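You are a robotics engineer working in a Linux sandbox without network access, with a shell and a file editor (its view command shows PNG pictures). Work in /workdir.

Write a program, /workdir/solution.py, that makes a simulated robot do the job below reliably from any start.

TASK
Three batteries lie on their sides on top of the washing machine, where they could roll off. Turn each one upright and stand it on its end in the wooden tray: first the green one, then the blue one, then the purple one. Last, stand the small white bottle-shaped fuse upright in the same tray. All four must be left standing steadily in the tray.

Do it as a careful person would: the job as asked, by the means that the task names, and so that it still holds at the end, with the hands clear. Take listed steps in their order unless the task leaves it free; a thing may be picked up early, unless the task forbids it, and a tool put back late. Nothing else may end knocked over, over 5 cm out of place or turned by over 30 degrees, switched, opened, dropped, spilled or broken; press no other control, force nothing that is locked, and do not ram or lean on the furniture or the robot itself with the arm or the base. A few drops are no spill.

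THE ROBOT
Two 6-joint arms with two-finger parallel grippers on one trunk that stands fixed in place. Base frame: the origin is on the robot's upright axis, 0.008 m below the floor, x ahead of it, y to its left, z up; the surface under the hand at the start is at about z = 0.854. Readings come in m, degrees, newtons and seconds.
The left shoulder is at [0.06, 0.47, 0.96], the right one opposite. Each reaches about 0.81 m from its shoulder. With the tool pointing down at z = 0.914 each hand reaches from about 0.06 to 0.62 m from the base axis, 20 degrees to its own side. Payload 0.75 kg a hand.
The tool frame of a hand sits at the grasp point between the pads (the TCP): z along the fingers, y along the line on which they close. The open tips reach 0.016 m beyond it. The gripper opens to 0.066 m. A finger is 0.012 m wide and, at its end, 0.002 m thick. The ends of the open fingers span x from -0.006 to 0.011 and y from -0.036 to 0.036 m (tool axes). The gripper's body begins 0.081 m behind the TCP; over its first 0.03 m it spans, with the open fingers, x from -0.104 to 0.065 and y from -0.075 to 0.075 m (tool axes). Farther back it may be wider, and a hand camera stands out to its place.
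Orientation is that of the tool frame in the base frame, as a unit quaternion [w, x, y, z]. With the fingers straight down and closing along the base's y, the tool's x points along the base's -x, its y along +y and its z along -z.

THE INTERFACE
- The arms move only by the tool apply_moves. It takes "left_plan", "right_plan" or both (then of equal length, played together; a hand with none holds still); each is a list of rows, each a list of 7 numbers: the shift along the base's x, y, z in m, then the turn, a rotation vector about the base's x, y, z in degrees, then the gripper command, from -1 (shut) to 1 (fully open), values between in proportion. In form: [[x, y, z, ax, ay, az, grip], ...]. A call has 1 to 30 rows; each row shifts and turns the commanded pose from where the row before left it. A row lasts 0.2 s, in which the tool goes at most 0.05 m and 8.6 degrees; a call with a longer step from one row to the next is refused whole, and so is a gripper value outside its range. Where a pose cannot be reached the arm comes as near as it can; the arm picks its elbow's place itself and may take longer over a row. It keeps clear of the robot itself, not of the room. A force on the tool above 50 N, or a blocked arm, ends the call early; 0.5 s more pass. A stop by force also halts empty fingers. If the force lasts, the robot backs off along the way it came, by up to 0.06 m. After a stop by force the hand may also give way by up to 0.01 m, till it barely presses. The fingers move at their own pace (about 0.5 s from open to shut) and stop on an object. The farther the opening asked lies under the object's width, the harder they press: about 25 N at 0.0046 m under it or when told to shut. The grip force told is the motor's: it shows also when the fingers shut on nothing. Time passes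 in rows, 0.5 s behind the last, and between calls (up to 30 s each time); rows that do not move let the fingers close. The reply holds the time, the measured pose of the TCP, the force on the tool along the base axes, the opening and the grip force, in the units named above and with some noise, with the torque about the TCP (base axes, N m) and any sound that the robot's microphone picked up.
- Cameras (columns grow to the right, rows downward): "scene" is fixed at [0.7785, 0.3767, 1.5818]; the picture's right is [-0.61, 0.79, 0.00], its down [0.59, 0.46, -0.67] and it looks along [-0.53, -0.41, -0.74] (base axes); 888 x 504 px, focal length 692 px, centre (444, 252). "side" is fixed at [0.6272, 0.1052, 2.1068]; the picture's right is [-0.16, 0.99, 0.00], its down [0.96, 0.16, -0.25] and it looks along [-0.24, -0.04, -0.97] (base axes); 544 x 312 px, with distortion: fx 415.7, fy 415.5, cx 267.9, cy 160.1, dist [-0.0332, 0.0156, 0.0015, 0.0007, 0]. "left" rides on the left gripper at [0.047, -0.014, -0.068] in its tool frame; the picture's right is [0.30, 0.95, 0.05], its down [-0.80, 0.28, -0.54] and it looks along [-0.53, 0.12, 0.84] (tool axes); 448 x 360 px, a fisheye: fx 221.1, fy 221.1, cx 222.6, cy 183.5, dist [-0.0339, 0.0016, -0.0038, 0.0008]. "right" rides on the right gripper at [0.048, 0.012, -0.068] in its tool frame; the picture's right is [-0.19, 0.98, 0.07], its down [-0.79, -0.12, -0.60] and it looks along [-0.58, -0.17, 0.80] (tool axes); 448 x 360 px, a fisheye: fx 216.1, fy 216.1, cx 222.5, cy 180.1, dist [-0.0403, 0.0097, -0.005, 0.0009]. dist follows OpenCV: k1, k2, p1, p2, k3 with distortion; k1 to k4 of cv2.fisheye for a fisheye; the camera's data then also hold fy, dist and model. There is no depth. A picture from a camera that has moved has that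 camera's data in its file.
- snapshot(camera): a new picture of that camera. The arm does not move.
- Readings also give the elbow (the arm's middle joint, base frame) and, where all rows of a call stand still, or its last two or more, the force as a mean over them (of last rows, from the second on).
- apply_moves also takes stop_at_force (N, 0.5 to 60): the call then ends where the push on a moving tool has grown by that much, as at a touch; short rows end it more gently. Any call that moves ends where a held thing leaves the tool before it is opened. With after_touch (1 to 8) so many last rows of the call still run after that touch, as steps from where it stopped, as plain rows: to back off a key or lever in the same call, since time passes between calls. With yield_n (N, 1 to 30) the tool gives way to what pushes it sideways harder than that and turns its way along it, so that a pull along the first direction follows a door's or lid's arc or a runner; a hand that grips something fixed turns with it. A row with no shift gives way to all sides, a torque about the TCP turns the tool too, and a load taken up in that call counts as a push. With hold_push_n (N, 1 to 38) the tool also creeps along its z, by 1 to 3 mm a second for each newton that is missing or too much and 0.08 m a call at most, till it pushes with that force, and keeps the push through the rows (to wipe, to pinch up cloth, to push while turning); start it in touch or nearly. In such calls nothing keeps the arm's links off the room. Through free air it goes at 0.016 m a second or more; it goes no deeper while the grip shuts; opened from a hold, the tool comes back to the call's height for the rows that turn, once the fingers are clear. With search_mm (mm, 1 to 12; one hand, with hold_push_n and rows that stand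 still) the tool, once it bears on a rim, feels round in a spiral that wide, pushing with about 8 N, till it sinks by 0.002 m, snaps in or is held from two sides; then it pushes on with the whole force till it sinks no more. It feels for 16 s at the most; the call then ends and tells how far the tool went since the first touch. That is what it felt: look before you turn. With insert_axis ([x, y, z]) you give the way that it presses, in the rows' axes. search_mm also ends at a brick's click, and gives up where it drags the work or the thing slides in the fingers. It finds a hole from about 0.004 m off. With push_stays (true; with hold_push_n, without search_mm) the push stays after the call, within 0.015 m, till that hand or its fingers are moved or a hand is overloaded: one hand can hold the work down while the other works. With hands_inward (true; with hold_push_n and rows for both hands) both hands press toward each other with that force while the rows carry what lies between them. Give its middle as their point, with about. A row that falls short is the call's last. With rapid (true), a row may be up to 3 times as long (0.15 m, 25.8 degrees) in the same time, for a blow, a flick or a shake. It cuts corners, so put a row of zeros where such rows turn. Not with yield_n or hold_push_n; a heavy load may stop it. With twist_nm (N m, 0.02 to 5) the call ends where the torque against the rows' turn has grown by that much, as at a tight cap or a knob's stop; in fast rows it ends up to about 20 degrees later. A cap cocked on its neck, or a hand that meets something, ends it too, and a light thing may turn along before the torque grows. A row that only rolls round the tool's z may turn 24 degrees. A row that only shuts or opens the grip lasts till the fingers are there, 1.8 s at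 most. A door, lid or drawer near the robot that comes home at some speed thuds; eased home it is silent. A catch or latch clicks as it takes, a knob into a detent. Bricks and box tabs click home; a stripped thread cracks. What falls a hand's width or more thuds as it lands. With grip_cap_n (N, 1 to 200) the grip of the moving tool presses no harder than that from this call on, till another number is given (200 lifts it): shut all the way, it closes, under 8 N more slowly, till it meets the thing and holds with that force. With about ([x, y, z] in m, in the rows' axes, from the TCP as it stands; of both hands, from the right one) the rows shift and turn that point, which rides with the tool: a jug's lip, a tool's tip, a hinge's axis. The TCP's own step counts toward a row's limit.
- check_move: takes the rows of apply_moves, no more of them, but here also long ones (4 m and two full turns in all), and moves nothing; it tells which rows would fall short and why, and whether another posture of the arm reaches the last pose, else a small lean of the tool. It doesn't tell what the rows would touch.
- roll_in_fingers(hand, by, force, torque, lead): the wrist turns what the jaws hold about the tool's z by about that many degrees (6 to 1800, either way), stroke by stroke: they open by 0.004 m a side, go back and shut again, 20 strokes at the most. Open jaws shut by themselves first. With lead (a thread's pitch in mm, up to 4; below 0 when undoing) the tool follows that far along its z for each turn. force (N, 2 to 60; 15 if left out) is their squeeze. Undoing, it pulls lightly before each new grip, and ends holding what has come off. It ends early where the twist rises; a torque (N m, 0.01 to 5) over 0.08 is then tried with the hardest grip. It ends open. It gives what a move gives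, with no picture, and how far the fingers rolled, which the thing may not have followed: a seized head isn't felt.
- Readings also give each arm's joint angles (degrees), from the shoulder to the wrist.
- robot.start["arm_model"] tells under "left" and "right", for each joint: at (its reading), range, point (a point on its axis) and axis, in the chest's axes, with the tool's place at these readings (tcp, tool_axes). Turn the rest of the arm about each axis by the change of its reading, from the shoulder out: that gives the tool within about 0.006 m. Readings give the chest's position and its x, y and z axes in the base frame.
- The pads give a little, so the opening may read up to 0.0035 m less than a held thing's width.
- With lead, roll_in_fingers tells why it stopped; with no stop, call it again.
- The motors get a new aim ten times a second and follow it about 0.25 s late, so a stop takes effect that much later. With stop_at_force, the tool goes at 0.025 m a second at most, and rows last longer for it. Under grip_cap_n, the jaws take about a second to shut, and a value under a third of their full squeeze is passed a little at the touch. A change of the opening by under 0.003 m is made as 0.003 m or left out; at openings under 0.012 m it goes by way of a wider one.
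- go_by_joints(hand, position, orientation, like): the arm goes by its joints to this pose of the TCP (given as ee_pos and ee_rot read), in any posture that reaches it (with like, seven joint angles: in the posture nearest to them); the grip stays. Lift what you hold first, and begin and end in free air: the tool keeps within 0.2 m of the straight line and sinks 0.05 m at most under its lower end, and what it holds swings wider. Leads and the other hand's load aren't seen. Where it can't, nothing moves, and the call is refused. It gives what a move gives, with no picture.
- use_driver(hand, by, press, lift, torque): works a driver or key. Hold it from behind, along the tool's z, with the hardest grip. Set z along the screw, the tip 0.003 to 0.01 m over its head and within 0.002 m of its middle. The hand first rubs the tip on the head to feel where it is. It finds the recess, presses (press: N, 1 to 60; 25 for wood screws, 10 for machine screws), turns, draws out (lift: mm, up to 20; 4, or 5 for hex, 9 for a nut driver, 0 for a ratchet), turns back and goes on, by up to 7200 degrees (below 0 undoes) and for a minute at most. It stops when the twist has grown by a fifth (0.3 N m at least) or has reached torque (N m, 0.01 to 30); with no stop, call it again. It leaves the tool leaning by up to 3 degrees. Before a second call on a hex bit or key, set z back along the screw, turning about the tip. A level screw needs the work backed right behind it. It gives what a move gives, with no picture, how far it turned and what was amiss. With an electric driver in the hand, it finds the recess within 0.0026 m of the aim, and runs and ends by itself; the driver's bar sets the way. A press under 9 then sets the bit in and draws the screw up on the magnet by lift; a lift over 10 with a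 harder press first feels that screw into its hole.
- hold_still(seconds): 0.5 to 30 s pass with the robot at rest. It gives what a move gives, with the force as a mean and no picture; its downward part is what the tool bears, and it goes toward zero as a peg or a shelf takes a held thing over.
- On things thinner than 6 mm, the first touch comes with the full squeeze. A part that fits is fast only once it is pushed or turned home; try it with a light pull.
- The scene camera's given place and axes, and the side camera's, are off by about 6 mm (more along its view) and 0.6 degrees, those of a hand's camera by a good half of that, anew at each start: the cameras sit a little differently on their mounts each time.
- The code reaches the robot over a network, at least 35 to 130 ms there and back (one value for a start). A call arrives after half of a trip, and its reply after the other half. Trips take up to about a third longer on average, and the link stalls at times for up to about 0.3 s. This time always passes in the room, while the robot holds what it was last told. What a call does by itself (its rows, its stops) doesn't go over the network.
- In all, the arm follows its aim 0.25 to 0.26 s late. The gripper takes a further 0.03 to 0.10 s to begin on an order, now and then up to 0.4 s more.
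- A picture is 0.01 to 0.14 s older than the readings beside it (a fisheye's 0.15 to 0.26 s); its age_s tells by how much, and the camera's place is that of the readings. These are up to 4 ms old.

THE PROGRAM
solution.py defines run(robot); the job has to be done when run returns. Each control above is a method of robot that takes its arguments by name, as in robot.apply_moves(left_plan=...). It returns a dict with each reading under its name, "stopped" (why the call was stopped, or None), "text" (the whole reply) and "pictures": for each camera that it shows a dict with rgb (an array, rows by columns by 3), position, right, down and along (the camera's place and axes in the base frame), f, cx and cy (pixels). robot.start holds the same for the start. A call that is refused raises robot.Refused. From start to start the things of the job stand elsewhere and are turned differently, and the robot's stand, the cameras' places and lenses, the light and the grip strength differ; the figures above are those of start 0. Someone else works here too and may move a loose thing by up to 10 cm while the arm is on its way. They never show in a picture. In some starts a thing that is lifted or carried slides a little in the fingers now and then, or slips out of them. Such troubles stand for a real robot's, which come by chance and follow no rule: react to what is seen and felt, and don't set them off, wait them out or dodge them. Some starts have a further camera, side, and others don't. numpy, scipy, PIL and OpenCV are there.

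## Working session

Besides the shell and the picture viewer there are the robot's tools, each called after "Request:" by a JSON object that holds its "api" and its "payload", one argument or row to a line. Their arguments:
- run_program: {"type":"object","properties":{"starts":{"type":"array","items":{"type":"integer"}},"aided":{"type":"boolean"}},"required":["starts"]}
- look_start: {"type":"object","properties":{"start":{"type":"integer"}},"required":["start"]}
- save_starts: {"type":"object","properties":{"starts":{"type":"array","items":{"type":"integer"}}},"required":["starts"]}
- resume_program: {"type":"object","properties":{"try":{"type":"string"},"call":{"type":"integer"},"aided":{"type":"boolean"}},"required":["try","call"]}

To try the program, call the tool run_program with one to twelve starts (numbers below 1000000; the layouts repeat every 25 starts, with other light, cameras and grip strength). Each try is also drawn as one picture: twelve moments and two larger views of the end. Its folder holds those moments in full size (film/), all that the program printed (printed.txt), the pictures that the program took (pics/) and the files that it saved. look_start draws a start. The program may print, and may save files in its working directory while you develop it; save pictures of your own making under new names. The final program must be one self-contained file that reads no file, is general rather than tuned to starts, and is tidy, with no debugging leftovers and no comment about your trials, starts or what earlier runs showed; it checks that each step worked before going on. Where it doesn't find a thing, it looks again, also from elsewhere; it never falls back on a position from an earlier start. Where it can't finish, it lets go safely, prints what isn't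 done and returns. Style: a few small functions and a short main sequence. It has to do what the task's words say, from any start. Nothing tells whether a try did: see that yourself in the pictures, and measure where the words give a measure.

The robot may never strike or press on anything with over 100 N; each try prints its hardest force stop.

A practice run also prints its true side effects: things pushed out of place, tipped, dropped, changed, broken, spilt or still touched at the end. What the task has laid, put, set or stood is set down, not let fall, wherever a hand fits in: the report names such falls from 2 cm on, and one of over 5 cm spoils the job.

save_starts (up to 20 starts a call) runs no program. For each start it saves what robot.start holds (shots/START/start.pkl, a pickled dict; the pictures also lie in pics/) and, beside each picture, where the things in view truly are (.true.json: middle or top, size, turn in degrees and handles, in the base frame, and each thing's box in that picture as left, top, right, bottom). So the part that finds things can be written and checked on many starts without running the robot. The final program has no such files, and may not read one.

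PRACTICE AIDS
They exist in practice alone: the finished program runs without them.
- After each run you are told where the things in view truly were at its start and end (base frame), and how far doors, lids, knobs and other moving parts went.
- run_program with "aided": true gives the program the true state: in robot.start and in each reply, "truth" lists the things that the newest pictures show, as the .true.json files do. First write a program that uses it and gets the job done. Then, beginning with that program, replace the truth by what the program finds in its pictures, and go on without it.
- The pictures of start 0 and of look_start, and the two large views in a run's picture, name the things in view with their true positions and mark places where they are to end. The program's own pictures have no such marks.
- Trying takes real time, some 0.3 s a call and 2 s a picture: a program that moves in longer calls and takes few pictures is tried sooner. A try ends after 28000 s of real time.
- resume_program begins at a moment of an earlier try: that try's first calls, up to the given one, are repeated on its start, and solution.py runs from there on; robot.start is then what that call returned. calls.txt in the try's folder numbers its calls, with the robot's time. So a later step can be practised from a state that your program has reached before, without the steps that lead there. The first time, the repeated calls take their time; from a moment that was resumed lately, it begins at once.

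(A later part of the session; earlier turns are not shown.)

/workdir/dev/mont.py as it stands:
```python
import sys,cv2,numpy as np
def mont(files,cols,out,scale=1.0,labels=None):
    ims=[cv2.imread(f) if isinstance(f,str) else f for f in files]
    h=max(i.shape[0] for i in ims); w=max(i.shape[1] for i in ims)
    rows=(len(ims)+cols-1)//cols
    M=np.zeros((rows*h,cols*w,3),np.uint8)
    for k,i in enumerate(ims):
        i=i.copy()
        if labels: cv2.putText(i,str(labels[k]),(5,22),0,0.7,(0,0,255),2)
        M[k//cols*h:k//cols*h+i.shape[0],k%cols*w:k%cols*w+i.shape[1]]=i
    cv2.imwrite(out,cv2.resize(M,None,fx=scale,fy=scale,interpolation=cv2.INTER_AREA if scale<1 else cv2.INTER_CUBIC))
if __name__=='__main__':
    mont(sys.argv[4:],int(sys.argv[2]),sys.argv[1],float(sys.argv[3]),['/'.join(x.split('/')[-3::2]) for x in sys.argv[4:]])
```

Request:
{"api": "run_program", "payload": {
  "starts": [328,307,308,309,310,311,312,313,314,315,316,321]
}}

```text
start 328: the program ran to its end; ended at 416 s after 242 calls; force stops 0; side effects: none; picture: runs/026_start328/film.png
truly, at the start (base frame, m): rechargeable cell middle [0.498, -0.192, 0.853], turned 96.0 degrees; peg tray top [0.66, -0.081, 0.849], turned -109.0 degrees; rechargeable cell middle [0.466, 0.017, 0.853], turned 88.0 degrees; rechargeable cell middle [0.511, 0.192, 0.853], turned 163.0 degrees; bottle fuse middle [0.625, -0.182, 0.866], turned -128.0 degrees; washing machine program dial middle [0.391, -0.031, 0.796], turned to -24.0 degrees (shut -120.0, open 120.0); washing machine power button middle [0.369, -0.262, 0.799], slid to -0.0 (shut 0.0, open 0.003); washing machine start button middle [0.364, -0.302, 0.799], slid to -0.0 (shut 0.0, open 0.003); soap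 drawer middle [0.515, 0.137, 0.778], slid to 0.0 (shut 0.0, open 0.19); peg tray middle [0.66, -0.081, 0.858], turned -109.0 degrees
truly, at the end (base frame, m): rechargeable cell middle [0.667, -0.052, 0.874], turned 121.0 degrees; peg tray top [0.66, -0.081, 0.849], turned -109.0 degrees; rechargeable cell middle [0.648, -0.109, 0.874], turned 99.0 degrees; rechargeable cell middle [0.611, -0.032, 0.874], turned 59.0 degrees; bottle fuse middle [0.617, -0.082, 0.87], turned -172.0 degrees; washing machine start button middle [0.364, -0.302, 0.799], slid to -0.0 (shut 0.0, open 0.003); washing machine power button middle [0.369, -0.262, 0.799], slid to -0.0 (shut 0.0, open 0.003); washing machine program dial middle [0.391, -0.031, 0.796], turned to -24.0 degrees (shut -120.0, open 120.0); dryer water tank middle [0.473, -0.566, 0.788], turned -97.0 degrees; soap drawer middle [0.515, 0.137, 0.778], slid to 0.0 (shut 0.0, open 0.19)
truly, parts that move: washing machine program dial turns from -120 (shut) to 120 (open) degrees: -24 at the start, -24 to -24 on the way, -24 at the end; washing machine power button slides from 0 (shut) to 3 (open) mm: -0 at the start, -0 to -0 on the way, -0 at the end; washing machine start button slides from 0 (shut) to 3 (open) mm: -0 at the start, -0 to -0 on the way, -0 at the end; soap drawer slides from 0 (shut) to 190 (open) mm: 0 at the start, 0 to 0 on the way, 0 at the end; washing machine door turns from 0 (shut) to 125 (open) degrees: 0 at the start, 0 to 0 on the way, 0 at the end
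Setback - right arm: stopped in row 7 (right hand): the held thing left the tool; the commanded pose is now the measured one

start 307: the program ran to its end; ended at 345 s after 205 calls; force stops 0; side effects: none; picture: runs/026_start307/film.png
truly, at the start (base frame, m): rechargeable cell middle [0.451, 0.135, 0.856], turned 84.0 degrees; peg tray top [0.537, 0.038, 0.853], turned -90.0 degrees; recycling stand middle [-2.098, -1.514, 0.353], turned -89.0 degrees; rechargeable cell middle [0.365, -0.094, 0.856], turned 179.0 degrees; rechargeable cell middle [0.366, 0.046, 0.856], turned -143.0 degrees; bottle fuse middle [0.408, -0.013, 0.87], turned -73.0 degrees; washing machine power button middle [0.279, -0.187, 0.803], slid to -0.0 (shut 0.0, open 0.003); washing machine start button middle [0.279, -0.227, 0.803], slid to -0.0 (shut 0.0, open 0.003); washing machine program dial middle [0.271, 0.045, 0.8], turned to -24.0 degrees (shut -120.0, open 120.0); peg tray middle [0.537, 0.038, 0.861], turned -90.0 degrees; soap drawer middle [0.373, 0.228, 0.781], slid to 0.0 (shut 0.0, open 0.19); beaker middle [0.692, 0.244, 0.897], turned 56.0 degrees
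truly, at the end (base frame, m): rechargeable cell middle [0.602, 0.005, 0.878], turned 50.0 degrees; peg tray top [0.538, 0.037, 0.853], turned -90.0 degrees; recycling stand middle [-2.098, -1.514, 0.353], turned -89.0 degrees; rechargeable cell middle [0.598, 0.067, 0.878], turned 100.0 degrees; rechargeable cell middle [0.537, 0.068, 0.878], turned 59.0 degrees; bottle fuse middle [0.499, 0.037, 0.874], turned -75.0 degrees; washing machine start button middle [0.279, -0.227, 0.803], slid to -0.0 (shut 0.0, open 0.003); washing machine power button middle [0.279, -0.187, 0.803], slid to -0.0 (shut 0.0, open 0.003); soap drawer middle [0.373, 0.228, 0.781], slid to 0.0 (shut 0.0, open 0.19); dryer water tank middle [0.421, -0.475, 0.792], turned -90.0 degrees; washing machine program dial middle [0.271, 0.045, 0.8], turned to -24.0 degrees (shut -120.0, open 120.0); peg tray middle [0.538, 0.037, 0.861], turned -90.0 degrees; beaker middle [0.692, 0.244, 0.897], turned 56.0 degrees; tumble dryer program dial middle [0.261, -0.685, 0.797], turned to -100.0 degrees (shut -100.0, open 100.0)
truly, parts that move: washing machine power button slides from 0 (shut) to 3 (open) mm: -0 at the start, -0 to -0 on the way, -0 at the end; washing machine start button slides from 0 (shut) to 3 (open) mm: -0 at the start, -0 to -0 on the way, -0 at the end; washing machine program dial turns from -120 (shut) to 120 (open) degrees: -24 at the start, -24 to -24 on the way, -24 at the end; soap drawer slides from 0 (shut) to 190 (open) mm: 0 at the start, 0 to 0 on the way, 0 at the end; tumble dryer program dial turns from -100 (shut) to 100 (open) degrees: -100 at the start, -100 to -100 on the way, -100 at the end; washing machine door turns from 0 (shut) to 125 (open) degrees: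 0 at the start, 0 to 0 on the way, 0 at the end
Setback - fuse: seems to have been moved
Setback - purple: isn't where it was seen before

start 308: the program ran to its end; ended at 285 s after 176 calls; force stops 0; side effects: none; picture: runs/026_start308/film.png
truly, at the start (base frame, m): rechargeable cell middle [0.377, 0.192, 0.857], turned -65.0 degrees; peg tray top [0.543, 0.096, 0.854], turned -74.0 degrees; rechargeable cell middle [0.408, 0.253, 0.857], turned 162.0 degrees; rechargeable cell middle [0.379, 0.085, 0.857], turned 115.0 degrees; bottle fuse middle [0.548, -0.001, 0.871], turned 11.0 degrees; washing machine power button middle [0.28, -0.118, 0.804], slid to -0.0 (shut 0.0, open 0.003); washing machine start button middle [0.28, -0.158, 0.804], slid to -0.0 (shut 0.0, open 0.003); washing machine program dial middle [0.269, 0.113, 0.801], turned to -24.0 degrees (shut -120.0, open 120.0); soap drawer middle [0.368, 0.297, 0.782], slid to 0.0 (shut 0.0, open 0.19); peg tray middle [0.543, 0.096, 0.863], turned -74.0 degrees; lid middle [0.693, 0.31, 1.099], turned -135.0 degrees; fabric softener middle [0.693, 0.31, 0.982], turned -135.0 degrees
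truly, at the end (base frame, m): rechargeable cell middle [0.611, 0.083, 0.879], turned 70.0 degrees; peg tray top [0.544, 0.096, 0.854], turned -74.0 degrees; rechargeable cell middle [0.593, 0.143, 0.879], turned -152.0 degrees; rechargeable cell middle [0.535, 0.127, 0.879], turned 11.0 degrees; bottle fuse middle [0.507, 0.088, 0.875], turned -36.0 degrees; soap drawer middle [0.368, 0.297, 0.782], slid to 0.0 (shut 0.0, open 0.19); washing machine start button middle [0.28, -0.158, 0.804], slid to -0.0 (shut 0.0, open 0.003); dryer water tank middle [0.425, -0.405, 0.793], turned -89.0 degrees; washing machine power button middle [0.28, -0.118, 0.804], slid to -0.0 (shut 0.0, open 0.003); washing machine program dial middle [0.269, 0.113, 0.801], turned to -24.0 degrees (shut -120.0, open 120.0); peg tray middle [0.544, 0.096, 0.863], turned -74.0 degrees; tumble dryer program dial middle [0.268, -0.617, 0.798], turned to -100.0 degrees (shut -100.0, open 100.0); lid middle [0.693, 0.31, 1.099], turned -135.0 degrees; fabric softener middle [0.693, 0.31, 0.982], turned -135.0 degrees
truly, parts that move: washing machine power button slides from 0 (shut) to 3 (open) mm: -0 at the start, -0 to -0 on the way, -0 at the end; washing machine start button slides from 0 (shut) to 3 (open) mm: -0 at the start, -0 to -0 on the way, -0 at the end; washing machine program dial turns from -120 (shut) to 120 (open) degrees: -24 at the start, -24 to -24 on the way, -24 at the end; soap drawer slides from 0 (shut) to 190 (open) mm: 0 at the start, 0 to 0 on the way, 0 at the end; tumble dryer program dial turns from -100 (shut) to 100 (open) degrees: -100 at the start, -100 to -100 on the way, -100 at the end; washing machine door turns from 0 (shut) to 125 (open) degrees: 0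 at the start, 0 to 0 on the way, 0 at the end
Setback - left arm: stopped in row 7 (left hand): the held thing left the tool; the commanded pose is now the measured one

start 309: the program ran to its end; ended at 311 s after 186 calls; force stops 0; side effects: none; picture: runs/026_start309/film.png
truly, at the start (base frame, m): rechargeable cell middle [0.41, 0.24, 0.846], turned -147.0 degrees; peg tray top [0.515, 0.126, 0.842], turned -75.0 degrees; recycling stand middle [-2.001, -1.622, 0.343], turned -84.0 degrees; rechargeable cell middle [0.343, 0.039, 0.846], turned -5.0 degrees; rechargeable cell middle [0.401, 0.353, 0.846], turned -130.0 degrees; bottle fuse middle [0.353, -0.022, 0.86], turned -61.0 degrees; washing machine power button middle [0.263, -0.109, 0.793], slid to -0.0 (shut 0.0, open 0.003); washing machine start button middle [0.266, -0.148, 0.793], slid to -0.0 (shut 0.0, open 0.003); peg tray middle [0.515, 0.126, 0.851], turned -75.0 degrees; washing machine program dial middle [0.237, 0.122, 0.79], turned to -24.0 degrees (shut -120.0, open 120.0); gel for burns tube middle [0.586, 0.339, 0.895], turned -52.0 degrees; soap drawer middle [0.324, 0.312, 0.771], slid to 0.0 (shut 0.0, open 0.19); dryer water tank middle [0.427, -0.385, 0.782], turned -85.0 degrees
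truly, at the end (base frame, m): rechargeable cell middle [0.581, 0.112, 0.867], turned 90.0 degrees; peg tray top [0.516, 0.125, 0.842], turned -75.0 degrees; recycling stand middle [-2.001, -1.622, 0.343], turned -84.0 degrees; rechargeable cell middle [0.569, 0.169, 0.867], turned 120.0 degrees; rechargeable cell middle [0.509, 0.155, 0.867], turned 10.0 degrees; bottle fuse middle [0.478, 0.113, 0.864], turned -14.0 degrees; soap drawer middle [0.324, 0.312, 0.771], slid to 0.0 (shut 0.0, open 0.19); washing machine start button middle [0.266, -0.148, 0.793], slid to -0.0 (shut 0.0, open 0.003); dryer water tank middle [0.427, -0.385, 0.782], turned -85.0 degrees; washing machine power button middle [0.263, -0.109, 0.793], slid to -0.0 (shut 0.0, open 0.003); washing machine program dial middle [0.237, 0.122, 0.79], turned to -24.0 degrees (shut -120.0, open 120.0); gel for burns tube middle [0.586, 0.339, 0.895], turned -52.0 degrees; peg tray middle [0.516, 0.125, 0.851], turned -75.0 degrees; tumble dryer program dial middle [0.285, -0.607, 0.787], turned to -100.0 degrees (shut -100.0, open 100.0)
truly, parts that move: washing machine power button slides from 0 (shut) to 3 (open) mm: -0 at the start, -0 to -0 on the way, -0 at the end; washing machine start button slides from 0 (shut) to 3 (open) mm: -0 at the start, -0 to -0 on the way, -0 at the end; washing machine program dial turns from -120 (shut) to 120 (open) degrees: -24 at the start, -24 to -24 on the way, -24 at the end; soap drawer slides from 0 (shut) to 190 (open) mm: 0 at the start, 0 to 0 on the way, 0 at the end; tumble dryer program dial turns from -100 (shut) to 100 (open) degrees: -100 at the start, -100 to -100 on the way, -100 at the end; washing machine door turns from 0 (shut) to 125 (open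) degrees: 0 at the start, 0 to 0 on the way, 0 at the end

start 310: the program ran to its end; ended at 377 s after 227 calls; force stops 0; side effects: none; picture: runs/026_start310/film.png
truly, at the start (base frame, m): rechargeable cell middle [0.409, 0.053, 0.856], turned -108.0 degrees; peg tray top [0.545, -0.029, 0.852], turned -98.0 degrees; rechargeable cell middle [0.422, -0.111, 0.856], turned 109.0 degrees; rechargeable cell middle [0.394, 0.194, 0.856], turned 59.0 degrees; bottle fuse middle [0.405, -0.072, 0.869], turned -141.0 degrees; washing machine program dial middle [0.297, 0.018, 0.799], turned to -24.0 degrees (shut -120.0, open 120.0); dryer water tank middle [0.376, -0.518, 0.791], turned -97.0 degrees; soap drawer middle [0.422, 0.185, 0.781], slid to 0.0 (shut 0.0, open 0.19); peg tray middle [0.545, -0.029, 0.861], turned -98.0 degrees; washing machine start button middle [0.269, -0.253, 0.802], slid to -0.0 (shut 0.0, open 0.003); washing machine power button middle [0.274, -0.213, 0.802], slid to -0.0 (shut 0.0, open 0.003); tumble dryer program dial middle [0.19, -0.705, 0.796], turned to -100.0 degrees (shut -100.0, open 100.0); artificial blossom tree middle [0.465, -0.618, 1.475], turned -96.0 degrees
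truly, at the end (base frame, m): rechargeable cell middle [0.607, -0.006, 0.877], turned 41.0 degrees; peg tray top [0.545, -0.029, 0.852], turned -98.0 degrees; rechargeable cell middle [0.6, -0.068, 0.877], turned -120.0 degrees; rechargeable cell middle [0.55, 0.002, 0.877], turned 10.0 degrees; bottle fuse middle [0.504, -0.036, 0.873], turned -61.0 degrees; washing machine start button middle [0.269, -0.253, 0.802], slid to -0.0 (shut 0.0, open 0.003); washing machine power button middle [0.274, -0.213, 0.802], slid to -0.0 (shut 0.0, open 0.003); soap drawer middle [0.422, 0.185, 0.781], slid to 0.0 (shut 0.0, open 0.19); dryer water tank middle [0.376, -0.518, 0.791], turned -97.0 degrees; washing machine program dial middle [0.297, 0.018, 0.799], turned to -24.0 degrees (shut -120.0, open 120.0); peg tray middle [0.545, -0.029, 0.861], turned -98.0 degrees
truly, parts that move: washing machine program dial turns from -120 (shut) to 120 (open) degrees: -24 at the start, -24 to -24 on the way, -24 at the end; soap drawer slides from 0 (shut) to 190 (open) mm: 0 at the start, 0 to 0 on the way, 0 at the end; washing machine start button slides from 0 (shut) to 3 (open) mm: -0 at the start, -0 to -0 on the way, -0 at the end; washing machine power button slides from 0 (shut) to 3 (open) mm: -0 at the start, -0 to -0 on the way, -0 at the end; tumble dryer program dial turns from -100 (shut) to 100 (open) degrees: -100 at the start, -100 to -100 on the way, -100 at the end; washing machine door turns from 0 (shut) to 125 (open) degrees: 0 at the start, 0 to 0 on the way, 0 at the end
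Setback - blue: isn't where it was seen before

start 311: the program ran to its end; ended at 254 s after 156 calls; force stops 0; side effects: none; picture: runs/026_start311/film.png
truly, at the start (base frame, m): rechargeable cell middle [0.357, 0.279, 0.853], turned 157.0 degrees; peg tray top [0.535, 0.075, 0.849], turned -68.0 degrees; rechargeable cell middle [0.371, 0.079, 0.853], turned -136.0 degrees; rechargeable cell middle [0.393, 0.198, 0.853], turned -165.0 degrees; bottle fuse middle [0.365, -0.017, 0.867], turned -50.0 degrees; washing machine program dial middle [0.267, 0.069, 0.797], turned to -24.0 degrees (shut -120.0, open 120.0); washing machine power button middle [0.286, -0.162, 0.8], slid to -0.0 (shut 0.0, open 0.003); washing machine start button middle [0.288, -0.202, 0.8], slid to -0.0 (shut 0.0, open 0.003); soap drawer middle [0.361, 0.256, 0.778], slid to 0.0 (shut 0.0, open 0.19); peg tray middle [0.535, 0.075, 0.858], turned -68.0 degrees
truly, at the end (base frame, m): rechargeable cell middle [0.601, 0.069, 0.874], turned 69.0 degrees; peg tray top [0.535, 0.075, 0.849], turned -68.0 degrees; rechargeable cell middle [0.582, 0.125, 0.874], turned 31.0 degrees; rechargeable cell middle [0.526, 0.101, 0.874], turned 19.0 degrees; bottle fuse middle [0.504, 0.048, 0.871], turned -34.0 degrees; washing machine start button middle [0.288, -0.202, 0.8], slid to -0.0 (shut 0.0, open 0.003); washing machine power button middle [0.286, -0.162, 0.8], slid to -0.0 (shut 0.0, open 0.003); soap drawer middle [0.361, 0.256, 0.778], slid to 0.0 (shut 0.0, open 0.19); dryer water tank middle [0.441, -0.444, 0.789], turned -87.0 degrees; washing machine program dial middle [0.267, 0.069, 0.797], turned to -24.0 degrees (shut -120.0, open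 120.0); peg tray middle [0.535, 0.075, 0.858], turned -68.0 degrees; tumble dryer program dial middle [0.291, -0.661, 0.794], turned to -100.0 degrees (shut -100.0, open 100.0)
truly, parts that move: washing machine program dial turns from -120 (shut) to 120 (open) degrees: -24 at the start, -24 to -24 on the way, -24 at the end; washing machine power button slides from 0 (shut) to 3 (open) mm: -0 at the start, -0 to -0 on the way, -0 at the end; washing machine start button slides from 0 (shut) to 3 (open) mm: -0 at the start, -0 to -0 on the way, -0 at the end; soap drawer slides from 0 (shut) to 190 (open) mm: 0 at the start, 0 to 0 on the way, 0 at the end; tumble dryer program dial turns from -100 (shut) to 100 (open) degrees: -100 at the start, -100 to -100 on the way, -100 at the end; washing machine door turns from 0 (shut) to 125 (open) degrees: 0 at the start, 0 to 0 on the way, 0 at the end

start 312: the program ran to its end; ended at 256 s after 158 calls; force stops 0; side effects: none; picture: runs/026_start312/film.png
truly, at the start (base frame, m): rechargeable cell middle [0.449, 0.298, 0.862], turned 179.0 degrees; peg tray top [0.536, 0.061, 0.858], turned -83.0 degrees; recycling stand middle [-2.022, -1.594, 0.358], turned -86.0 degrees; rechargeable cell middle [0.384, 0.216, 0.862], turned 78.0 degrees; rechargeable cell middle [0.366, -0.071, 0.862], turned -136.0 degrees; bottle fuse middle [0.564, -0.09, 0.875], turned -95.0 degrees; washing machine power button middle [0.3, -0.172, 0.808], slid to -0.0 (shut 0.0, open 0.003); washing machine start button middle [0.301, -0.212, 0.808], slid to -0.0 (shut 0.0, open 0.003); washing machine program dial middle [0.283, 0.06, 0.805], turned to -24.0 degrees (shut -120.0, open 120.0);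 soap drawer middle [0.377, 0.246, 0.787], slid to 0.0 (shut 0.0, open 0.19); peg tray middle [0.536, 0.061, 0.867], turned -83.0 degrees
truly, at the end (base frame, m): rechargeable cell middle [0.602, 0.041, 0.883], turned 60.0 degrees; peg tray top [0.536, 0.062, 0.858], turned -83.0 degrees; recycling stand middle [-2.022, -1.594, 0.358], turned -86.0 degrees; rechargeable cell middle [0.595, 0.097, 0.883], turned 20.0 degrees; rechargeable cell middle [0.534, 0.093, 0.883], turned 10.0 degrees; bottle fuse middle [0.5, 0.059, 0.879], turned -85.0 degrees; washing machine start button middle [0.301, -0.212, 0.808], slid to -0.0 (shut 0.0, open 0.003); washing machine power button middle [0.3, -0.172, 0.808], slid to -0.0 (shut 0.0, open 0.003); soap drawer middle [0.377, 0.246, 0.787], slid to 0.0 (shut 0.0, open 0.19); dryer water tank middle [0.453, -0.454, 0.797], turned -87.0 degrees; washing machine program dial middle [0.283, 0.06, 0.805], turned to -24.0 degrees (shut -120.0, open 120.0); peg tray middle [0.536, 0.062, 0.867], turned -83.0 degrees; tumble dryer program dial middle [0.302, -0.67, 0.802], turned to -100.0 degrees (shut -100.0, open 100.0)
truly, parts that move: washing machine power button slides from 0 (shut) to 3 (open) mm: -0 at the start, -0 to -0 on the way, -0 at the end; washing machine start button slides from 0 (shut) to 3 (open) mm: -0 at the start, -0 to -0 on the way, -0 at the end; washing machine program dial turns from -120 (shut) to 120 (open) degrees: -24 at the start, -24 to -24 on the way, -24 at the end; soap drawer slides from 0 (shut) to 190 (open) mm: 0 at the start, 0 to 0 on the way, 0 at the end; tumble dryer program dial turns from -100 (shut) to 100 (open) degrees: -100 at the start, -100 to -100 on the way, -100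 at the end; washing machine door turns from 0 (shut) to 125 (open) degrees: 0 at the start, 0 to 0 on the way, 0 at the end

start 313: the program ran to its end; ended at 275 s after 166 calls; force stops 0; side effects: none; picture: runs/026_start313/film.png
truly, at the start (base frame, m): rechargeable cell middle [0.437, -0.046, 0.859], turned 38.0 degrees; peg tray top [0.608, 0.047, 0.855], turned -92.0 degrees; rechargeable cell middle [0.419, 0.293, 0.859], turned 100.0 degrees; rechargeable cell middle [0.452, 0.122, 0.859], turned -144.0 degrees; bottle fuse middle [0.564, -0.045, 0.872], turned -100.0 degrees; washing machine program dial middle [0.335, 0.08, 0.802], turned to -24.0 degrees (shut -120.0, open 120.0); washing machine power button middle [0.322, -0.151, 0.805], slid to -0.0 (shut 0.0, open 0.003); washing machine start button middle [0.319, -0.191, 0.805], slid to -0.0 (shut 0.0, open 0.003); soap drawer middle [0.453, 0.253, 0.784], slid to 0.0 (shut 0.0, open 0.19); peg tray middle [0.608, 0.047, 0.864], turned -92.0 degrees; beaker middle [0.704, 0.275, 0.899], turned -78.0 degrees
truly, at the end (base frame, m): rechargeable cell middle [0.604, 0.017, 0.88], turned 120.0 degrees; peg tray top [0.608, 0.047, 0.855], turned -92.0 degrees; rechargeable cell middle [0.609, 0.08, 0.88], turned -135.0 degrees; rechargeable cell middle [0.548, 0.078, 0.88], turned 100.0 degrees; bottle fuse middle [0.568, 0.035, 0.876], turned -137.0 degrees; washing machine start button middle [0.319, -0.191, 0.805], slid to -0.0 (shut 0.0, open 0.003); washing machine power button middle [0.322, -0.151, 0.805], slid to -0.0 (shut 0.0, open 0.003); soap drawer middle [0.453, 0.253, 0.784], slid to 0.0 (shut 0.0, open 0.19); dryer water tank middle [0.437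, -0.452, 0.794], turned -95.0 degrees; washing machine program dial middle [0.335, 0.08, 0.802], turned to -24.0 degrees (shut -120.0, open 120.0); tumble dryer program dial middle [0.259, -0.646, 0.799], turned to -100.0 degrees (shut -100.0, open 100.0)
truly, parts that move: washing machine program dial turns from -120 (shut) to 120 (open) degrees: -24 at the start, -24 to -24 on the way, -24 at the end; washing machine power button slides from 0 (shut) to 3 (open) mm: -0 at the start, -0 to -0 on the way, -0 at the end; washing machine start button slides from 0 (shut) to 3 (open) mm: -0 at the start, -0 to -0 on the way, -0 at the end; soap drawer slides from 0 (shut) to 190 (open) mm: 0 at the start, 0 to 0 on the way, 0 at the end; tumble dryer program dial turns from -100 (shut) to 100 (open) degrees: -100 at the start, -100 to -100 on the way, -100 at the end; washing machine door turns from 0 (shut) to 125 (open) degrees: 0 at the start, 0 to 0 on the way, 0 at the end
Setback - blue: isn't where it was seen before

start 314: the program ran to its end; ended at 235 s after 111 calls; force stops 0; side effects: none; picture: runs/026_start314/film.png
truly, at the start (base frame, m): rechargeable cell middle [0.392, -0.156, 0.855], turned 111.0 degrees; peg tray top [0.541, -0.043, 0.852], turned -91.0 degrees; rechargeable cell middle [0.47, 0.075, 0.855], turned 170.0 degrees; rechargeable cell middle [0.469, 0.203, 0.855], turned -81.0 degrees; bottle fuse middle [0.496, -0.163, 0.869], turned 26.0 degrees; washing machine program dial middle [0.284, 0.002, 0.799], turned to -24.0 degrees (shut -120.0, open 120.0); soap drawer middle [0.404, 0.172, 0.78], slid to 0.0 (shut 0.0, open 0.19); washing machine power button middle [0.267, -0.23, 0.802],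 slid to -0.0 (shut 0.0, open 0.003); washing machine start button middle [0.264, -0.27, 0.802], slid to -0.0 (shut 0.0, open 0.003); peg tray middle [0.541, -0.043, 0.861], turned -91.0 degrees; beaker middle [0.744, 0.151, 0.896], turned 178.0 degrees
truly, at the end (base frame, m): rechargeable cell middle [0.602, -0.013, 0.877], turned 102.0 degrees; peg tray top [0.541, -0.043, 0.852], turned -91.0 degrees; rechargeable cell middle [0.718, 0.118, 0.855], turned -164.0 degrees; rechargeable cell middle [0.469, 0.203, 0.855], turned -81.0 degrees; bottle fuse middle [0.496, -0.163, 0.869], turned 26.0 degrees; washing machine start button middle [0.264, -0.27, 0.802], slid to -0.0 (shut 0.0, open 0.003); washing machine power button middle [0.267, -0.23, 0.802], slid to -0.0 (shut 0.0, open 0.003); soap drawer middle [0.404, 0.172, 0.78], slid to 0.0 (shut 0.0, open 0.19); dryer water tank middle [0.379, -0.532, 0.791], turned -95.0 degrees; washing machine program dial middle [0.284, 0.002, 0.799], turned to -24.0 degrees (shut -120.0, open 120.0); peg tray middle [0.541, -0.043, 0.861], turned -91.0 degrees
truly, parts that move: washing machine program dial turns from -120 (shut) to 120 (open) degrees: -24 at the start, -24 to -24 on the way, -24 at the end; soap drawer slides from 0 (shut) to 190 (open) mm: 0 at the start, 0 to 0 on the way, 0 at the end; washing machine power button slides from 0 (shut) to 3 (open) mm: -0 at the start, -0 to -0 on the way, -0 at the end; washing machine start button slides from 0 (shut) to 3 (open) mm: -0 at the start, -0 to -0 on the way, -0 at the end; washing machine door turns from 0 (shut) to 125 (open) degrees: 0 at the start, 0 to 0 on the way, 0 at the end
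Setback - left arm: stopped in row 6 (left hand): the held thing left the tool; the commanded pose is now the measured one
Setback - blue: no hand can bring it to the tray
Setback - blue: no hand can bring it to the tray
Setback - blue: no hand can bring it to the tray
Setback - blue: no hand can bring it to the tray
Setback - blue: no hand can bring it to the tray
Setback - blue: no hand can bring it to the tray
Not done: blue, purple, fuse

start 315: the program ran to its end; ended at 313 s after 187 calls; force stops 0; side effects: none; picture: runs/026_start315/film.png
truly, at the start (base frame, m): rechargeable cell middle [0.385, 0.177, 0.86], turned 53.0 degrees; peg tray top [0.561, 0.083, 0.856], turned -94.0 degrees; rechargeable cell middle [0.397, 0.05, 0.86], turned -172.0 degrees; rechargeable cell middle [0.375, 0.253, 0.86], turned 57.0 degrees; bottle fuse middle [0.432, -0.107, 0.874], turned -158.0 degrees; washing machine power button middle [0.307, -0.136, 0.807], slid to -0.0 (shut 0.0, open 0.003); washing machine start button middle [0.306, -0.176, 0.807], slid to -0.0 (shut 0.0, open 0.003); washing machine program dial middle [0.304, 0.096, 0.804], turned to -24.0 degrees (shut -120.0, open 120.0); peg tray middle [0.561, 0.083, 0.865], turned -94.0 degrees; soap drawer middle [0.41, 0.276, 0.785], slid to 0.0 (shut 0.0, open 0.19); dryer water tank middle [0.443, -0.427, 0.796], turned -91.0 degrees; lid middle [0.771, -0.134, 0.968], turned 162.0 degrees
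truly, at the end (base frame, m): rechargeable cell middle [0.623, 0.109, 0.881], turned 101.0 degrees; peg tray top [0.561, 0.083, 0.856], turned -94.0 degrees; rechargeable cell middle [0.619, 0.05, 0.881], turned 70.0 degrees; rechargeable cell middle [0.564, 0.115, 0.881], turned 1.0 degrees; bottle fuse middle [0.518, 0.071, 0.878], turned 138.0 degrees; washing machine start button middle [0.306, -0.176, 0.807], slid to -0.0 (shut 0.0, open 0.003); washing machine power button middle [0.307, -0.136, 0.807], slid to -0.0 (shut 0.0, open 0.003); soap drawer middle [0.41, 0.276, 0.785], slid to 0.0 (shut 0.0, open 0.19); dryer water tank middle [0.443, -0.427, 0.796], turned -91.0 degrees; washing machine program dial middle [0.304, 0.096, 0.804], turned to -24.0 degrees (shut -120.0, open 120.0); box of plasters middle [0.647, 0.304, 0.905], turned -30.0 degrees; peg tray middle [0.561, 0.083, 0.865], turned -94.0 degrees; tumble dryer program dial middle [0.278, -0.634, 0.801], turned to -100.0 degrees (shut -100.0, open 100.0)
truly, parts that move: washing machine power button slides from 0 (shut) to 3 (open) mm: -0 at the start, -0 to -0 on the way, -0 at the end; washing machine start button slides from 0 (shut) to 3 (open) mm: -0 at the start, -0 to -0 on the way, -0 at the end; washing machine program dial turns from -120 (shut) to 120 (open) degrees: -24 at the start, -24 to -24 on the way, -24 at the end; soap drawer slides from 0 (shut) to 190 (open) mm: 0 at the start, 0 to 0 on the way, 0 at the end; tumble dryer program dial turns from -100 (shut) to 100 (open) degrees: -100 at the start, -100 to -100 on the way, -100 at the end; washing machine door turns from 0 (shut) to 125 (open) degrees: 0 at the start, 0 to 0 on the way, 0 at the end
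Setback - fuse: seems to have been moved
Setback - fuse: no hand can bring it to the tray
Setback - fuse: no hand can bring it to the tray
Setback - blue: seems to have been moved

start 316: the program ran to its end; ended at 350 s after 197 calls; force stops 0; side effects: none; picture: runs/026_start316/film.png
truly, at the start (base frame, m): rechargeable cell middle [0.38, 0.285, 0.856], turned -114.0 degrees; peg tray top [0.548, 0.091, 0.853], turned -75.0 degrees; recycling stand middle [-1.978, -1.609, 0.353], turned -85.0 degrees; rechargeable cell middle [0.386, -0.053, 0.856], turned 130.0 degrees; rechargeable cell middle [0.372, 0.165, 0.856], turned -56.0 degrees; bottle fuse middle [0.514, -0.03, 0.87], turned -128.0 degrees; washing machine power button middle [0.312, -0.137, 0.803], slid to -0.0 (shut 0.0, open 0.003); washing machine program dial middle [0.29, 0.094, 0.8], turned to -24.0 degrees (shut -120.0, open 120.0); washing machine start button middle [0.315, -0.177, 0.803], slid to -0.0 (shut 0.0, open 0.003); soap drawer middle [0.381, 0.282, 0.781], slid to 0.0 (shut 0.0, open 0.19); peg tray middle [0.548, 0.091, 0.862], turned -75.0 degrees
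truly, at the end (base frame, m): rechargeable cell middle [0.614, 0.076, 0.878], turned 80.0 degrees; peg tray top [0.548, 0.091, 0.853], turned -75.0 degrees; recycling stand middle [-1.978, -1.609, 0.353], turned -85.0 degrees; rechargeable cell middle [0.597, 0.138, 0.878], turned 69.0 degrees; rechargeable cell middle [0.542, 0.119, 0.878], turned 11.0 degrees; bottle fuse middle [0.508, 0.08, 0.874], turned -41.0 degrees; washing machine start button middle [0.315, -0.177, 0.803], slid to -0.0 (shut 0.0, open 0.003); soap drawer middle [0.381, 0.282, 0.781], slid to 0.0 (shut 0.0, open 0.19); washing machine power button middle [0.312, -0.137, 0.803], slid to -0.0 (shut 0.0, open 0.003); dryer water tank middle [0.455, -0.423, 0.792], turned -88.0 degrees; washing machine program dial middle [0.29, 0.094, 0.8], turned to -24.0 degrees (shut -120.0, open 120.0); peg tray middle [0.548, 0.091, 0.862], turned -75.0 degrees
truly, parts that move: washing machine power button slides from 0 (shut) to 3 (open) mm: -0 at the start, -0 to -0 on the way, -0 at the end; washing machine program dial turns from -120 (shut) to 120 (open) degrees: -24 at the start, -24 to -24 on the way, -24 at the end; washing machine start button slides from 0 (shut) to 3 (open) mm: -0 at the start, -0 to -0 on the way, -0 at the end; soap drawer slides from 0 (shut) to 190 (open) mm: 0 at the start, 0 to 0 on the way, 0 at the end; tumble dryer program dial turns from -100 (shut) to 100 (open) degrees: -100 at the start, -100 to -100 on the way, -100 at the end; washing machine door turns from 0 (shut) to 125 (open) degrees: 0 at the start, 0 to 0 on the way, 0 at the end
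Setback - blue: isn't where it was seen before

start 321: the program ran to its end; ended at 280 s after 174 calls; force stops 0; side effects: none; picture: runs/026_start321/film.png
truly, at the start (base frame, m): rechargeable cell middle [0.374, 0.054, 0.855], turned 111.0 degrees; peg tray top [0.527, 0.049, 0.852], turned -92.0 degrees; rechargeable cell middle [0.411, -0.123, 0.855], turned -74.0 degrees; rechargeable cell middle [0.44, 0.205, 0.855], turned 81.0 degrees; bottle fuse middle [0.356, -0.015, 0.869], turned -158.0 degrees; washing machine power button middle [0.285, -0.163, 0.802], slid to -0.0 (shut 0.0, open 0.003); washing machine start button middle [0.286, -0.203, 0.802], slid to -0.0 (shut 0.0, open 0.003); washing machine program dial middle [0.272, 0.069, 0.799], turned to -24.0 degrees (shut -120.0, open 120.0); soap drawer middle [0.369, 0.254, 0.78], slid to 0.0 (shut 0.0, open 0.19); peg tray middle [0.527, 0.049, 0.861], turned -92.0 degrees
truly, at the end (base frame, m): rechargeable cell middle [0.588, 0.017, 0.877], turned 69.0 degrees; peg tray top [0.527, 0.049, 0.852], turned -92.0 degrees; rechargeable cell middle [0.526, 0.019, 0.877], turned -99.0 degrees; rechargeable cell middle [0.591, 0.076, 0.877], turned 10.0 degrees; bottle fuse middle [0.489, 0.049, 0.873], turned -151.0 degrees; washing machine start button middle [0.286, -0.203, 0.802], slid to -0.0 (shut 0.0, open 0.003); soap drawer middle [0.369, 0.254, 0.78], slid to 0.0 (shut 0.0, open 0.19); washing machine power button middle [0.285, -0.163, 0.802], slid to -0.0 (shut 0.0, open 0.003); dryer water tank middle [0.434, -0.448, 0.791], turned -88.0 degrees; washing machine program dial middle [0.272, 0.069, 0.799], turned to -24.0 degrees (shut -120.0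, open 120.0); peg tray middle [0.527, 0.049, 0.861], turned -92.0 degrees; tumble dryer program dial middle [0.28, -0.662, 0.796], turned to -100.0 degrees (shut -100.0, open 100.0)
truly, parts that move: washing machine power button slides from 0 (shut) to 3 (open) mm: -0 at the start, -0 to -0 on the way, -0 at the end; washing machine start button slides from 0 (shut) to 3 (open) mm: -0 at the start, -0 to -0 on the way, -0 at the end; washing machine program dial turns from -120 (shut) to 120 (open) degrees: -24 at the start, -24 to -24 on the way, -24 at the end; soap drawer slides from 0 (shut) to 190 (open) mm: 0 at the start, 0 to 0 on the way, 0 at the end; tumble dryer program dial turns from -100 (shut) to 100 (open) degrees: -100 at the start, -100 to -100 on the way, -100 at the end; washing machine door turns from 0 (shut) to 125 (open) degrees: 0 at the start, 0 to 0 on the way, 0 at the end
Setback - blue: isn't where it was seen before
```

View /workdir/runs/026_start314/film.png

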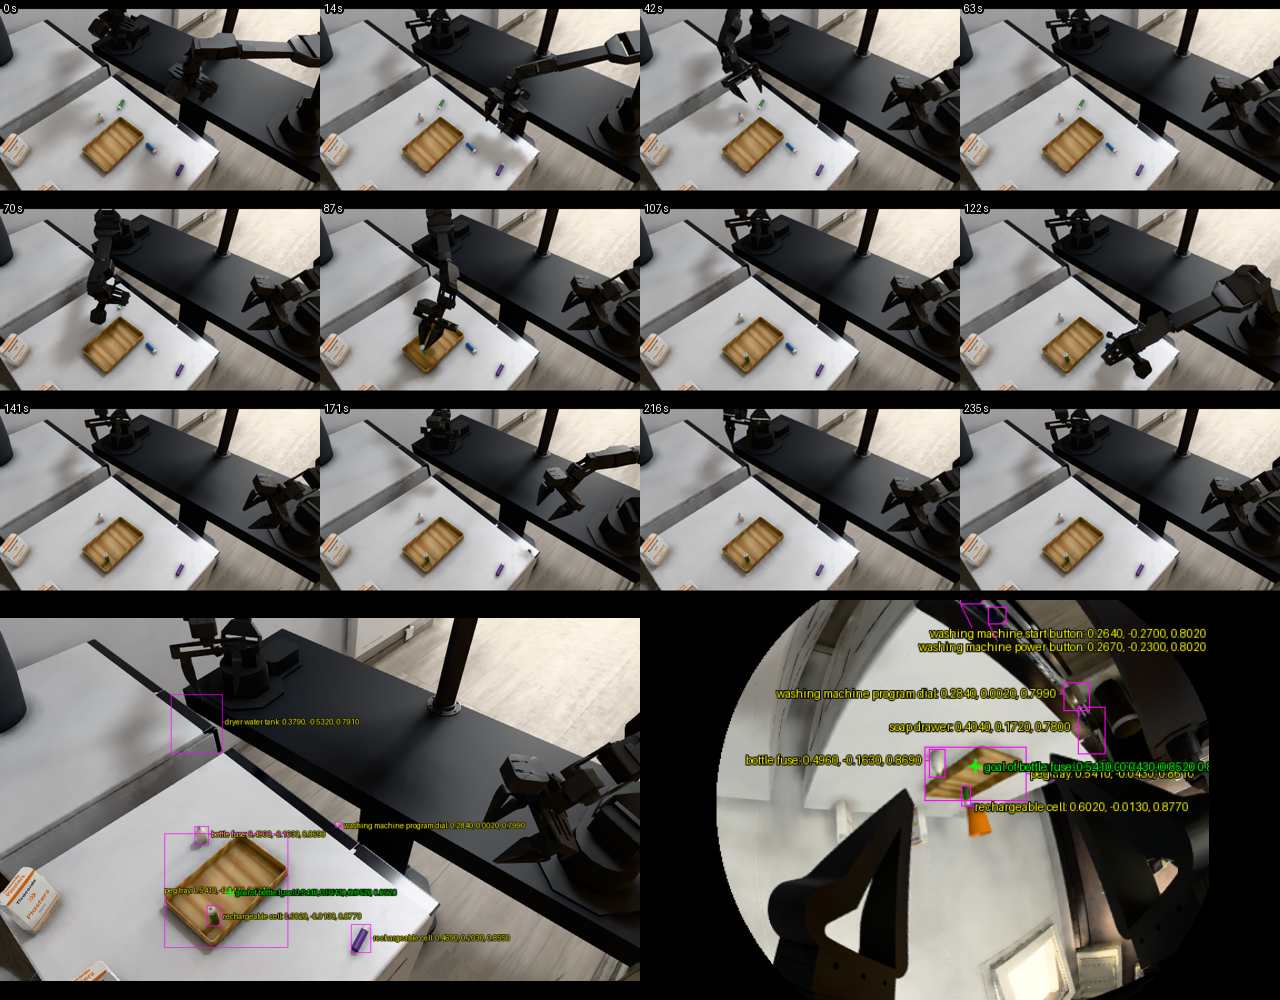

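View /workdir/runs/026_start315/film.png

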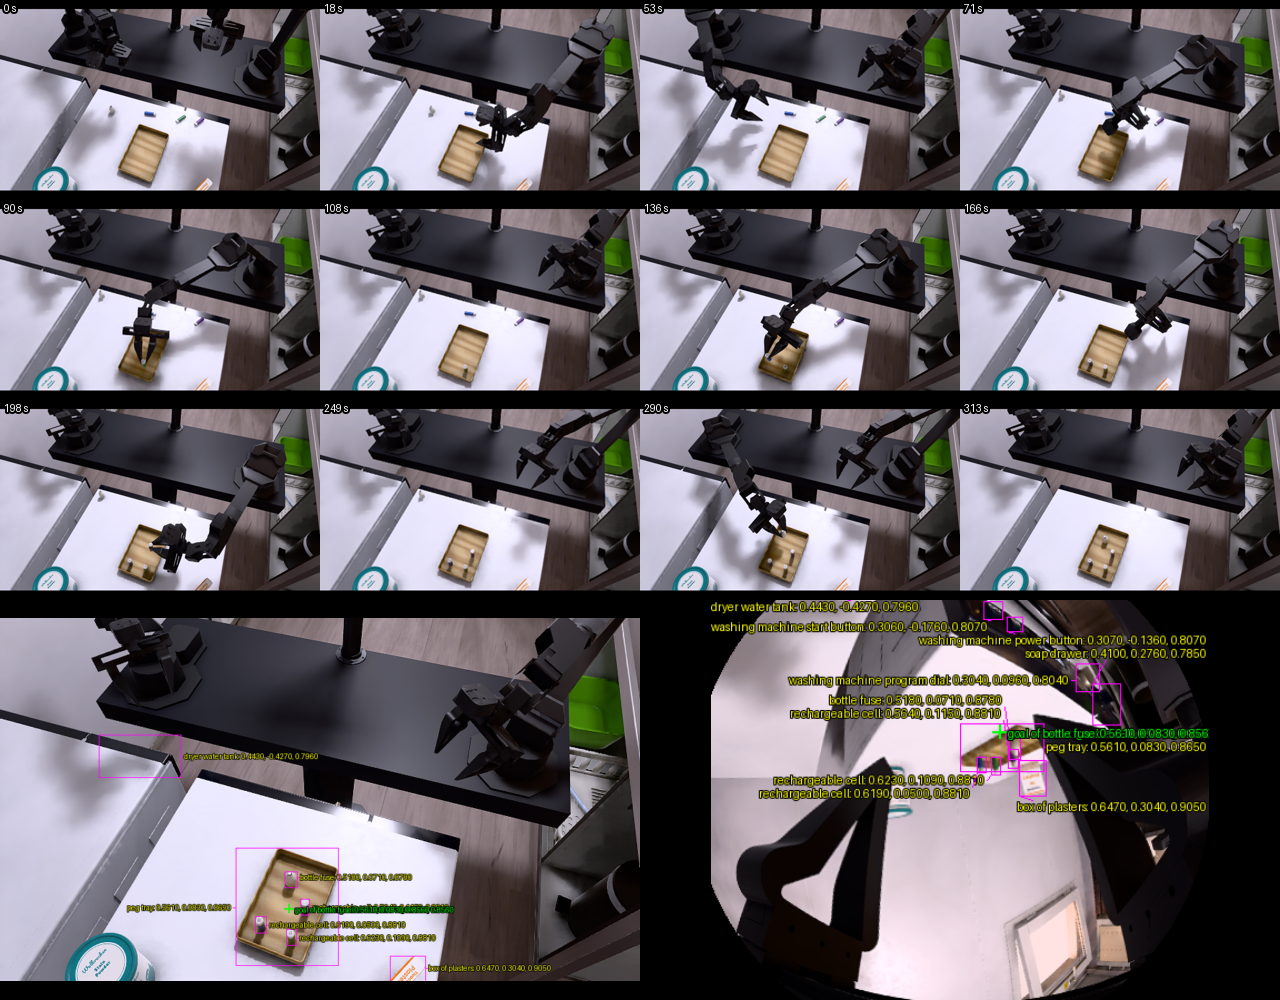

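Request:
{"api": "save_starts", "payload": {
  "starts": [314,315,308,328]
}}

```text
shots/314: start.pkl, pics/000_scene.true.json, pics/000_right.true.json, pics/000_left.true.json, pics/000_side.true.json
shots/315: start.pkl, pics/000_scene.true.json, pics/000_right.true.json, pics/000_left.true.json, pics/000_side.true.json
shots/308: start.pkl, pics/000_scene.true.json, pics/000_right.true.json, pics/000_left.true.json, pics/000_side.true.json
shots/328: start.pkl, pics/000_scene.true.json, pics/000_right.true.json, pics/000_left.true.json, pics/000_side.true.json
```

```bash
cd /workdir; for s in 314 308 328; do echo == $s; grep -n -B6 -A2 "left the tool" runs/026_start$s/calls.txt | cut -c1-150; done; sed -n 55,75p runs/026_start314/calls.txt | cut -c1-150; ls runs/026_start314/pics/*.png | xargs -n1 basename | tr '\n' ' '
```

```text
== 314
== 308
== 328
55 100.8 s apply_moves
56 105.6 s apply_moves
57 107.0 s apply_moves
58 107.0 s snapshot
59 107.2 s snapshot
60 107.3 s snapshot
61 107.5 s snapshot
62 115.5 s apply_moves
63 115.5 s snapshot
64 115.7 s snapshot
65 115.9 s snapshot
66 117.8 s apply_moves
67 119.8 s apply_moves
68 120.9 s apply_moves
69 122.1 s apply_moves
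70 122.1 s snapshot
71 123.8 s apply_moves
72 125.0 s apply_moves
73 126.3 s apply_moves
74 126.4 s snapshot
75 129.7 s apply_moves
000_left.png 000_right.png 000_scene.png 000_side.png 004_scene.png 005_side.png 006_left.png 007_right.png 010_left.png 012_left.png 015_left.png 017_left.png 020_left.png 025_right.png 027_right.png 030_right.png 032_right.png 035_right.png 038_scene.png 039_side.png 040_left.png 041_right.png 044_right.png 045_scene.png 046_side.png 049_right.png 054_right.png 058_right.png 059_scene.png 060_side.png 065_right.png 073_scene.png 074_side.png 075_left.png 076_right.png 079_left.png 080_scene.png 081_side.png 087_left.png 091_left.png 099_scene.png 100_side.png 101_left.png 102_right.png 106_scene.png 107_side.png 108_left.png 109_right.png 110_scene.png 111_side.png 112_left.png 113_right.png 117_scene.png 118_side.png 119_left.png 120_right.png 121_scene.png 122_side.png 123_left.png 124_right.png 128_scene.png 129_side.png 130_left.png 131_right.png 
```

```bash
cd /workdir/dev && python3 replay.py 026_start315 315; grep -v "travel\|settle\|offsets" ../runs/026_start315/trace.txt | grep "MOVE\|SURVEY\|>>" | cut -c1-250
```

```text
diverged ('/workdir/runs/026_start315/pics/124_scene.png', 'left')
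SURVEY top 852.6 tray [559.8 84.2] 176U s0.0 green [376.1 183.2] -36 s0.4 blue [395.2 45.6] 98 s0.9 purple [364.7 258.1] -33 s0.7 fuse [432.2 -106.6] -54U s0.0 missing [] clutter 0 spots 0
SURVEY top 854.8 tray [559.0 82.7] 176U s0.0 green [377.9 181.3] -37 s2.5 blue [395.4 45.0] 99 s3.1 purple [368.2 255.2] -33 s1.9 fuse [374.0 -181.5] 178U s0.0 missing [] clutter 168 spots 58
MOVE green left cost 10 tilt -30 -> [621.0 108.0]T open 27
SURVEY top 854.0 tray [559.0 82.3] 176U s0.0 green [622.5 107.2] 2U s4.7 blue [395.6 44.8] 98 s3.9 purple [368.4 254.9] -33 s2.7 fuse [374.3 -181.4] 171U s0.0 missing [] clutter 202 spots 53
MOVE blue left cost 9 tilt -30 -> [617.0 48.0]T open 27
SURVEY top 853.8 tray [559.0 82.1] 176U s0.0 green [622.3 107.0] 4U s4.7 blue [616.8 47.3] 10U s5.7 purple [368.4 254.9] -33 s3.5 fuse [374.0 -181.8] 163U s0.0 missing [] clutter 197 spots 53
MOVE purple left cost 11 tilt -30 -> [561.0 112.0]T open 27
```

```bash
cd /workdir/dev && ls ../runs/026_start315/pics/*.png | xargs -n1 basename | sed 's/.png//' | tail -52 | tr '\n' ' '; python3 replay.py 026_start314 314 91; grep -v "travel\|settle\|offsets" ../runs/026_start314/trace.txt | grep "MOVE\|SURVEY\|>>\|in hand" | cut -c1-250 | tail -16; python3 - <<'EOF'
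from lib import *
R='/workdir/runs/026_start314/pics/'
ims=[cv2.resize(cv2.imread(R+f+'.png'),(640,400),interpolation=cv2.INTER_CUBIC) for f in ('091_left','100_side','101_left','107_side')]
mont(ims,2,'/workdir/pics/a.png',1,[91,100,101,107])
EOF
```

```text
114_scene 115_side 116_left 117_right 119_left 120_scene 121_side 124_scene 125_side 126_left 127_right 129_left 130_scene 131_side 136_left 141_left 144_left 145_scene 146_side 150_left 157_scene 158_side 159_left 160_right 161_scene 162_side 163_left 164_right 168_scene 169_side 170_left 171_right 173_right 174_scene 175_side 177_scene 178_side 179_left 180_right 182_right 183_scene 184_side 189_right 193_right 197_right 198_scene 199_side 203_right 212_scene 213_side 214_left 215_right Setback - slip
Setback - blue: no hand can bring it to the tray
Setback - blue: no hand can bring it to the tray
Setback - blue: no hand can bring it to the tray
Setback - blue: no hand can bring it to the tray
Setback - blue: no hand can bring it to the tray
Setback - blue: no hand can bring it to the tray
Not done: blue, purple, fuse
MOVE blue left cost 11 tilt -30 -> [540.0 -16.0]T open 27
    in hand [14.1 0.0 18.8] pivot -120.6 skew -0.2 gap 13.4 at [467.5 66.7 854.3] tilt 89.3
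>> Setback - slip
SURVEY top 848.1 tray [539.1 -45.9] 178U s0.0 green [600.8 -17.3] -162U s7.4 blue [717.2 107.5] 107 s0.4 purple [474.1 200.9] -172 s1.6 fuse [492.2 -165.2] 156U s0.0 missing [] clutter 225 spots 53
>> Setback - blue: no hand can bring it to the tray
SURVEY top 848.2 tray [539.0 -45.8] 178U s0.0 green [600.1 -16.9] -169U s7.4 blue [716.9 107.5] 107 s1.0 purple [474.0 201.0] -172 s1.7 fuse [492.2 -165.0] 161U s0.0 missing [] clutter 213 spots 57
>> Setback - blue: no hand can bring it to the tray
SURVEY top 848.3 tray [538.7 -45.7] 178U s0.0 green [599.9 -16.9] -167U s7.4 blue [716.6 107.6] 107 s1.5 purple [473.7 201.0] -172 s1.8 fuse [492.0 -165.1] 164U s0.0 missing [] clutter 195 spots 61
>> Setback - blue: no hand can bring it to the tray
SURVEY top 848.3 tray [538.6 -45.8] 178U s0.0 green [599.5 -17.3] -167U s7.4 blue [716.1 107.8] 108 s1.9 purple [473.4 200.9] -172 s1.9 fuse [492.0 -164.9] 164U s0.0 missing [] clutter 197 spots 61
>> Setback - blue: no hand can bring it to the tray
SURVEY top 848.3 tray [538.4 -45.7] 178U s0.0 green [599.5 -17.4] -162U s7.4 blue [716.0 108.0] 108 s2.2 purple [473.2 200.9] -172 s1.9 fuse [491.9 -164.8] 163U s0.0 missing [] clutter 252 spots 57
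>> Setback - blue: no hand can bring it to the tray
SURVEY top 848.3 tray [538.5 -45.8] 178U s0.0 green [599.7 -17.0] -167U s7.4 blue [716.3 107.9] 108 s2.6 purple [473.2 200.9] -172 s2.0 fuse [492.0 -165.1] 164U s0.0 missing [] clutter 254 spots 57
>> Setback - blue: no hand can bring it to the tray
>> Not done: blue, purple, fuse
```

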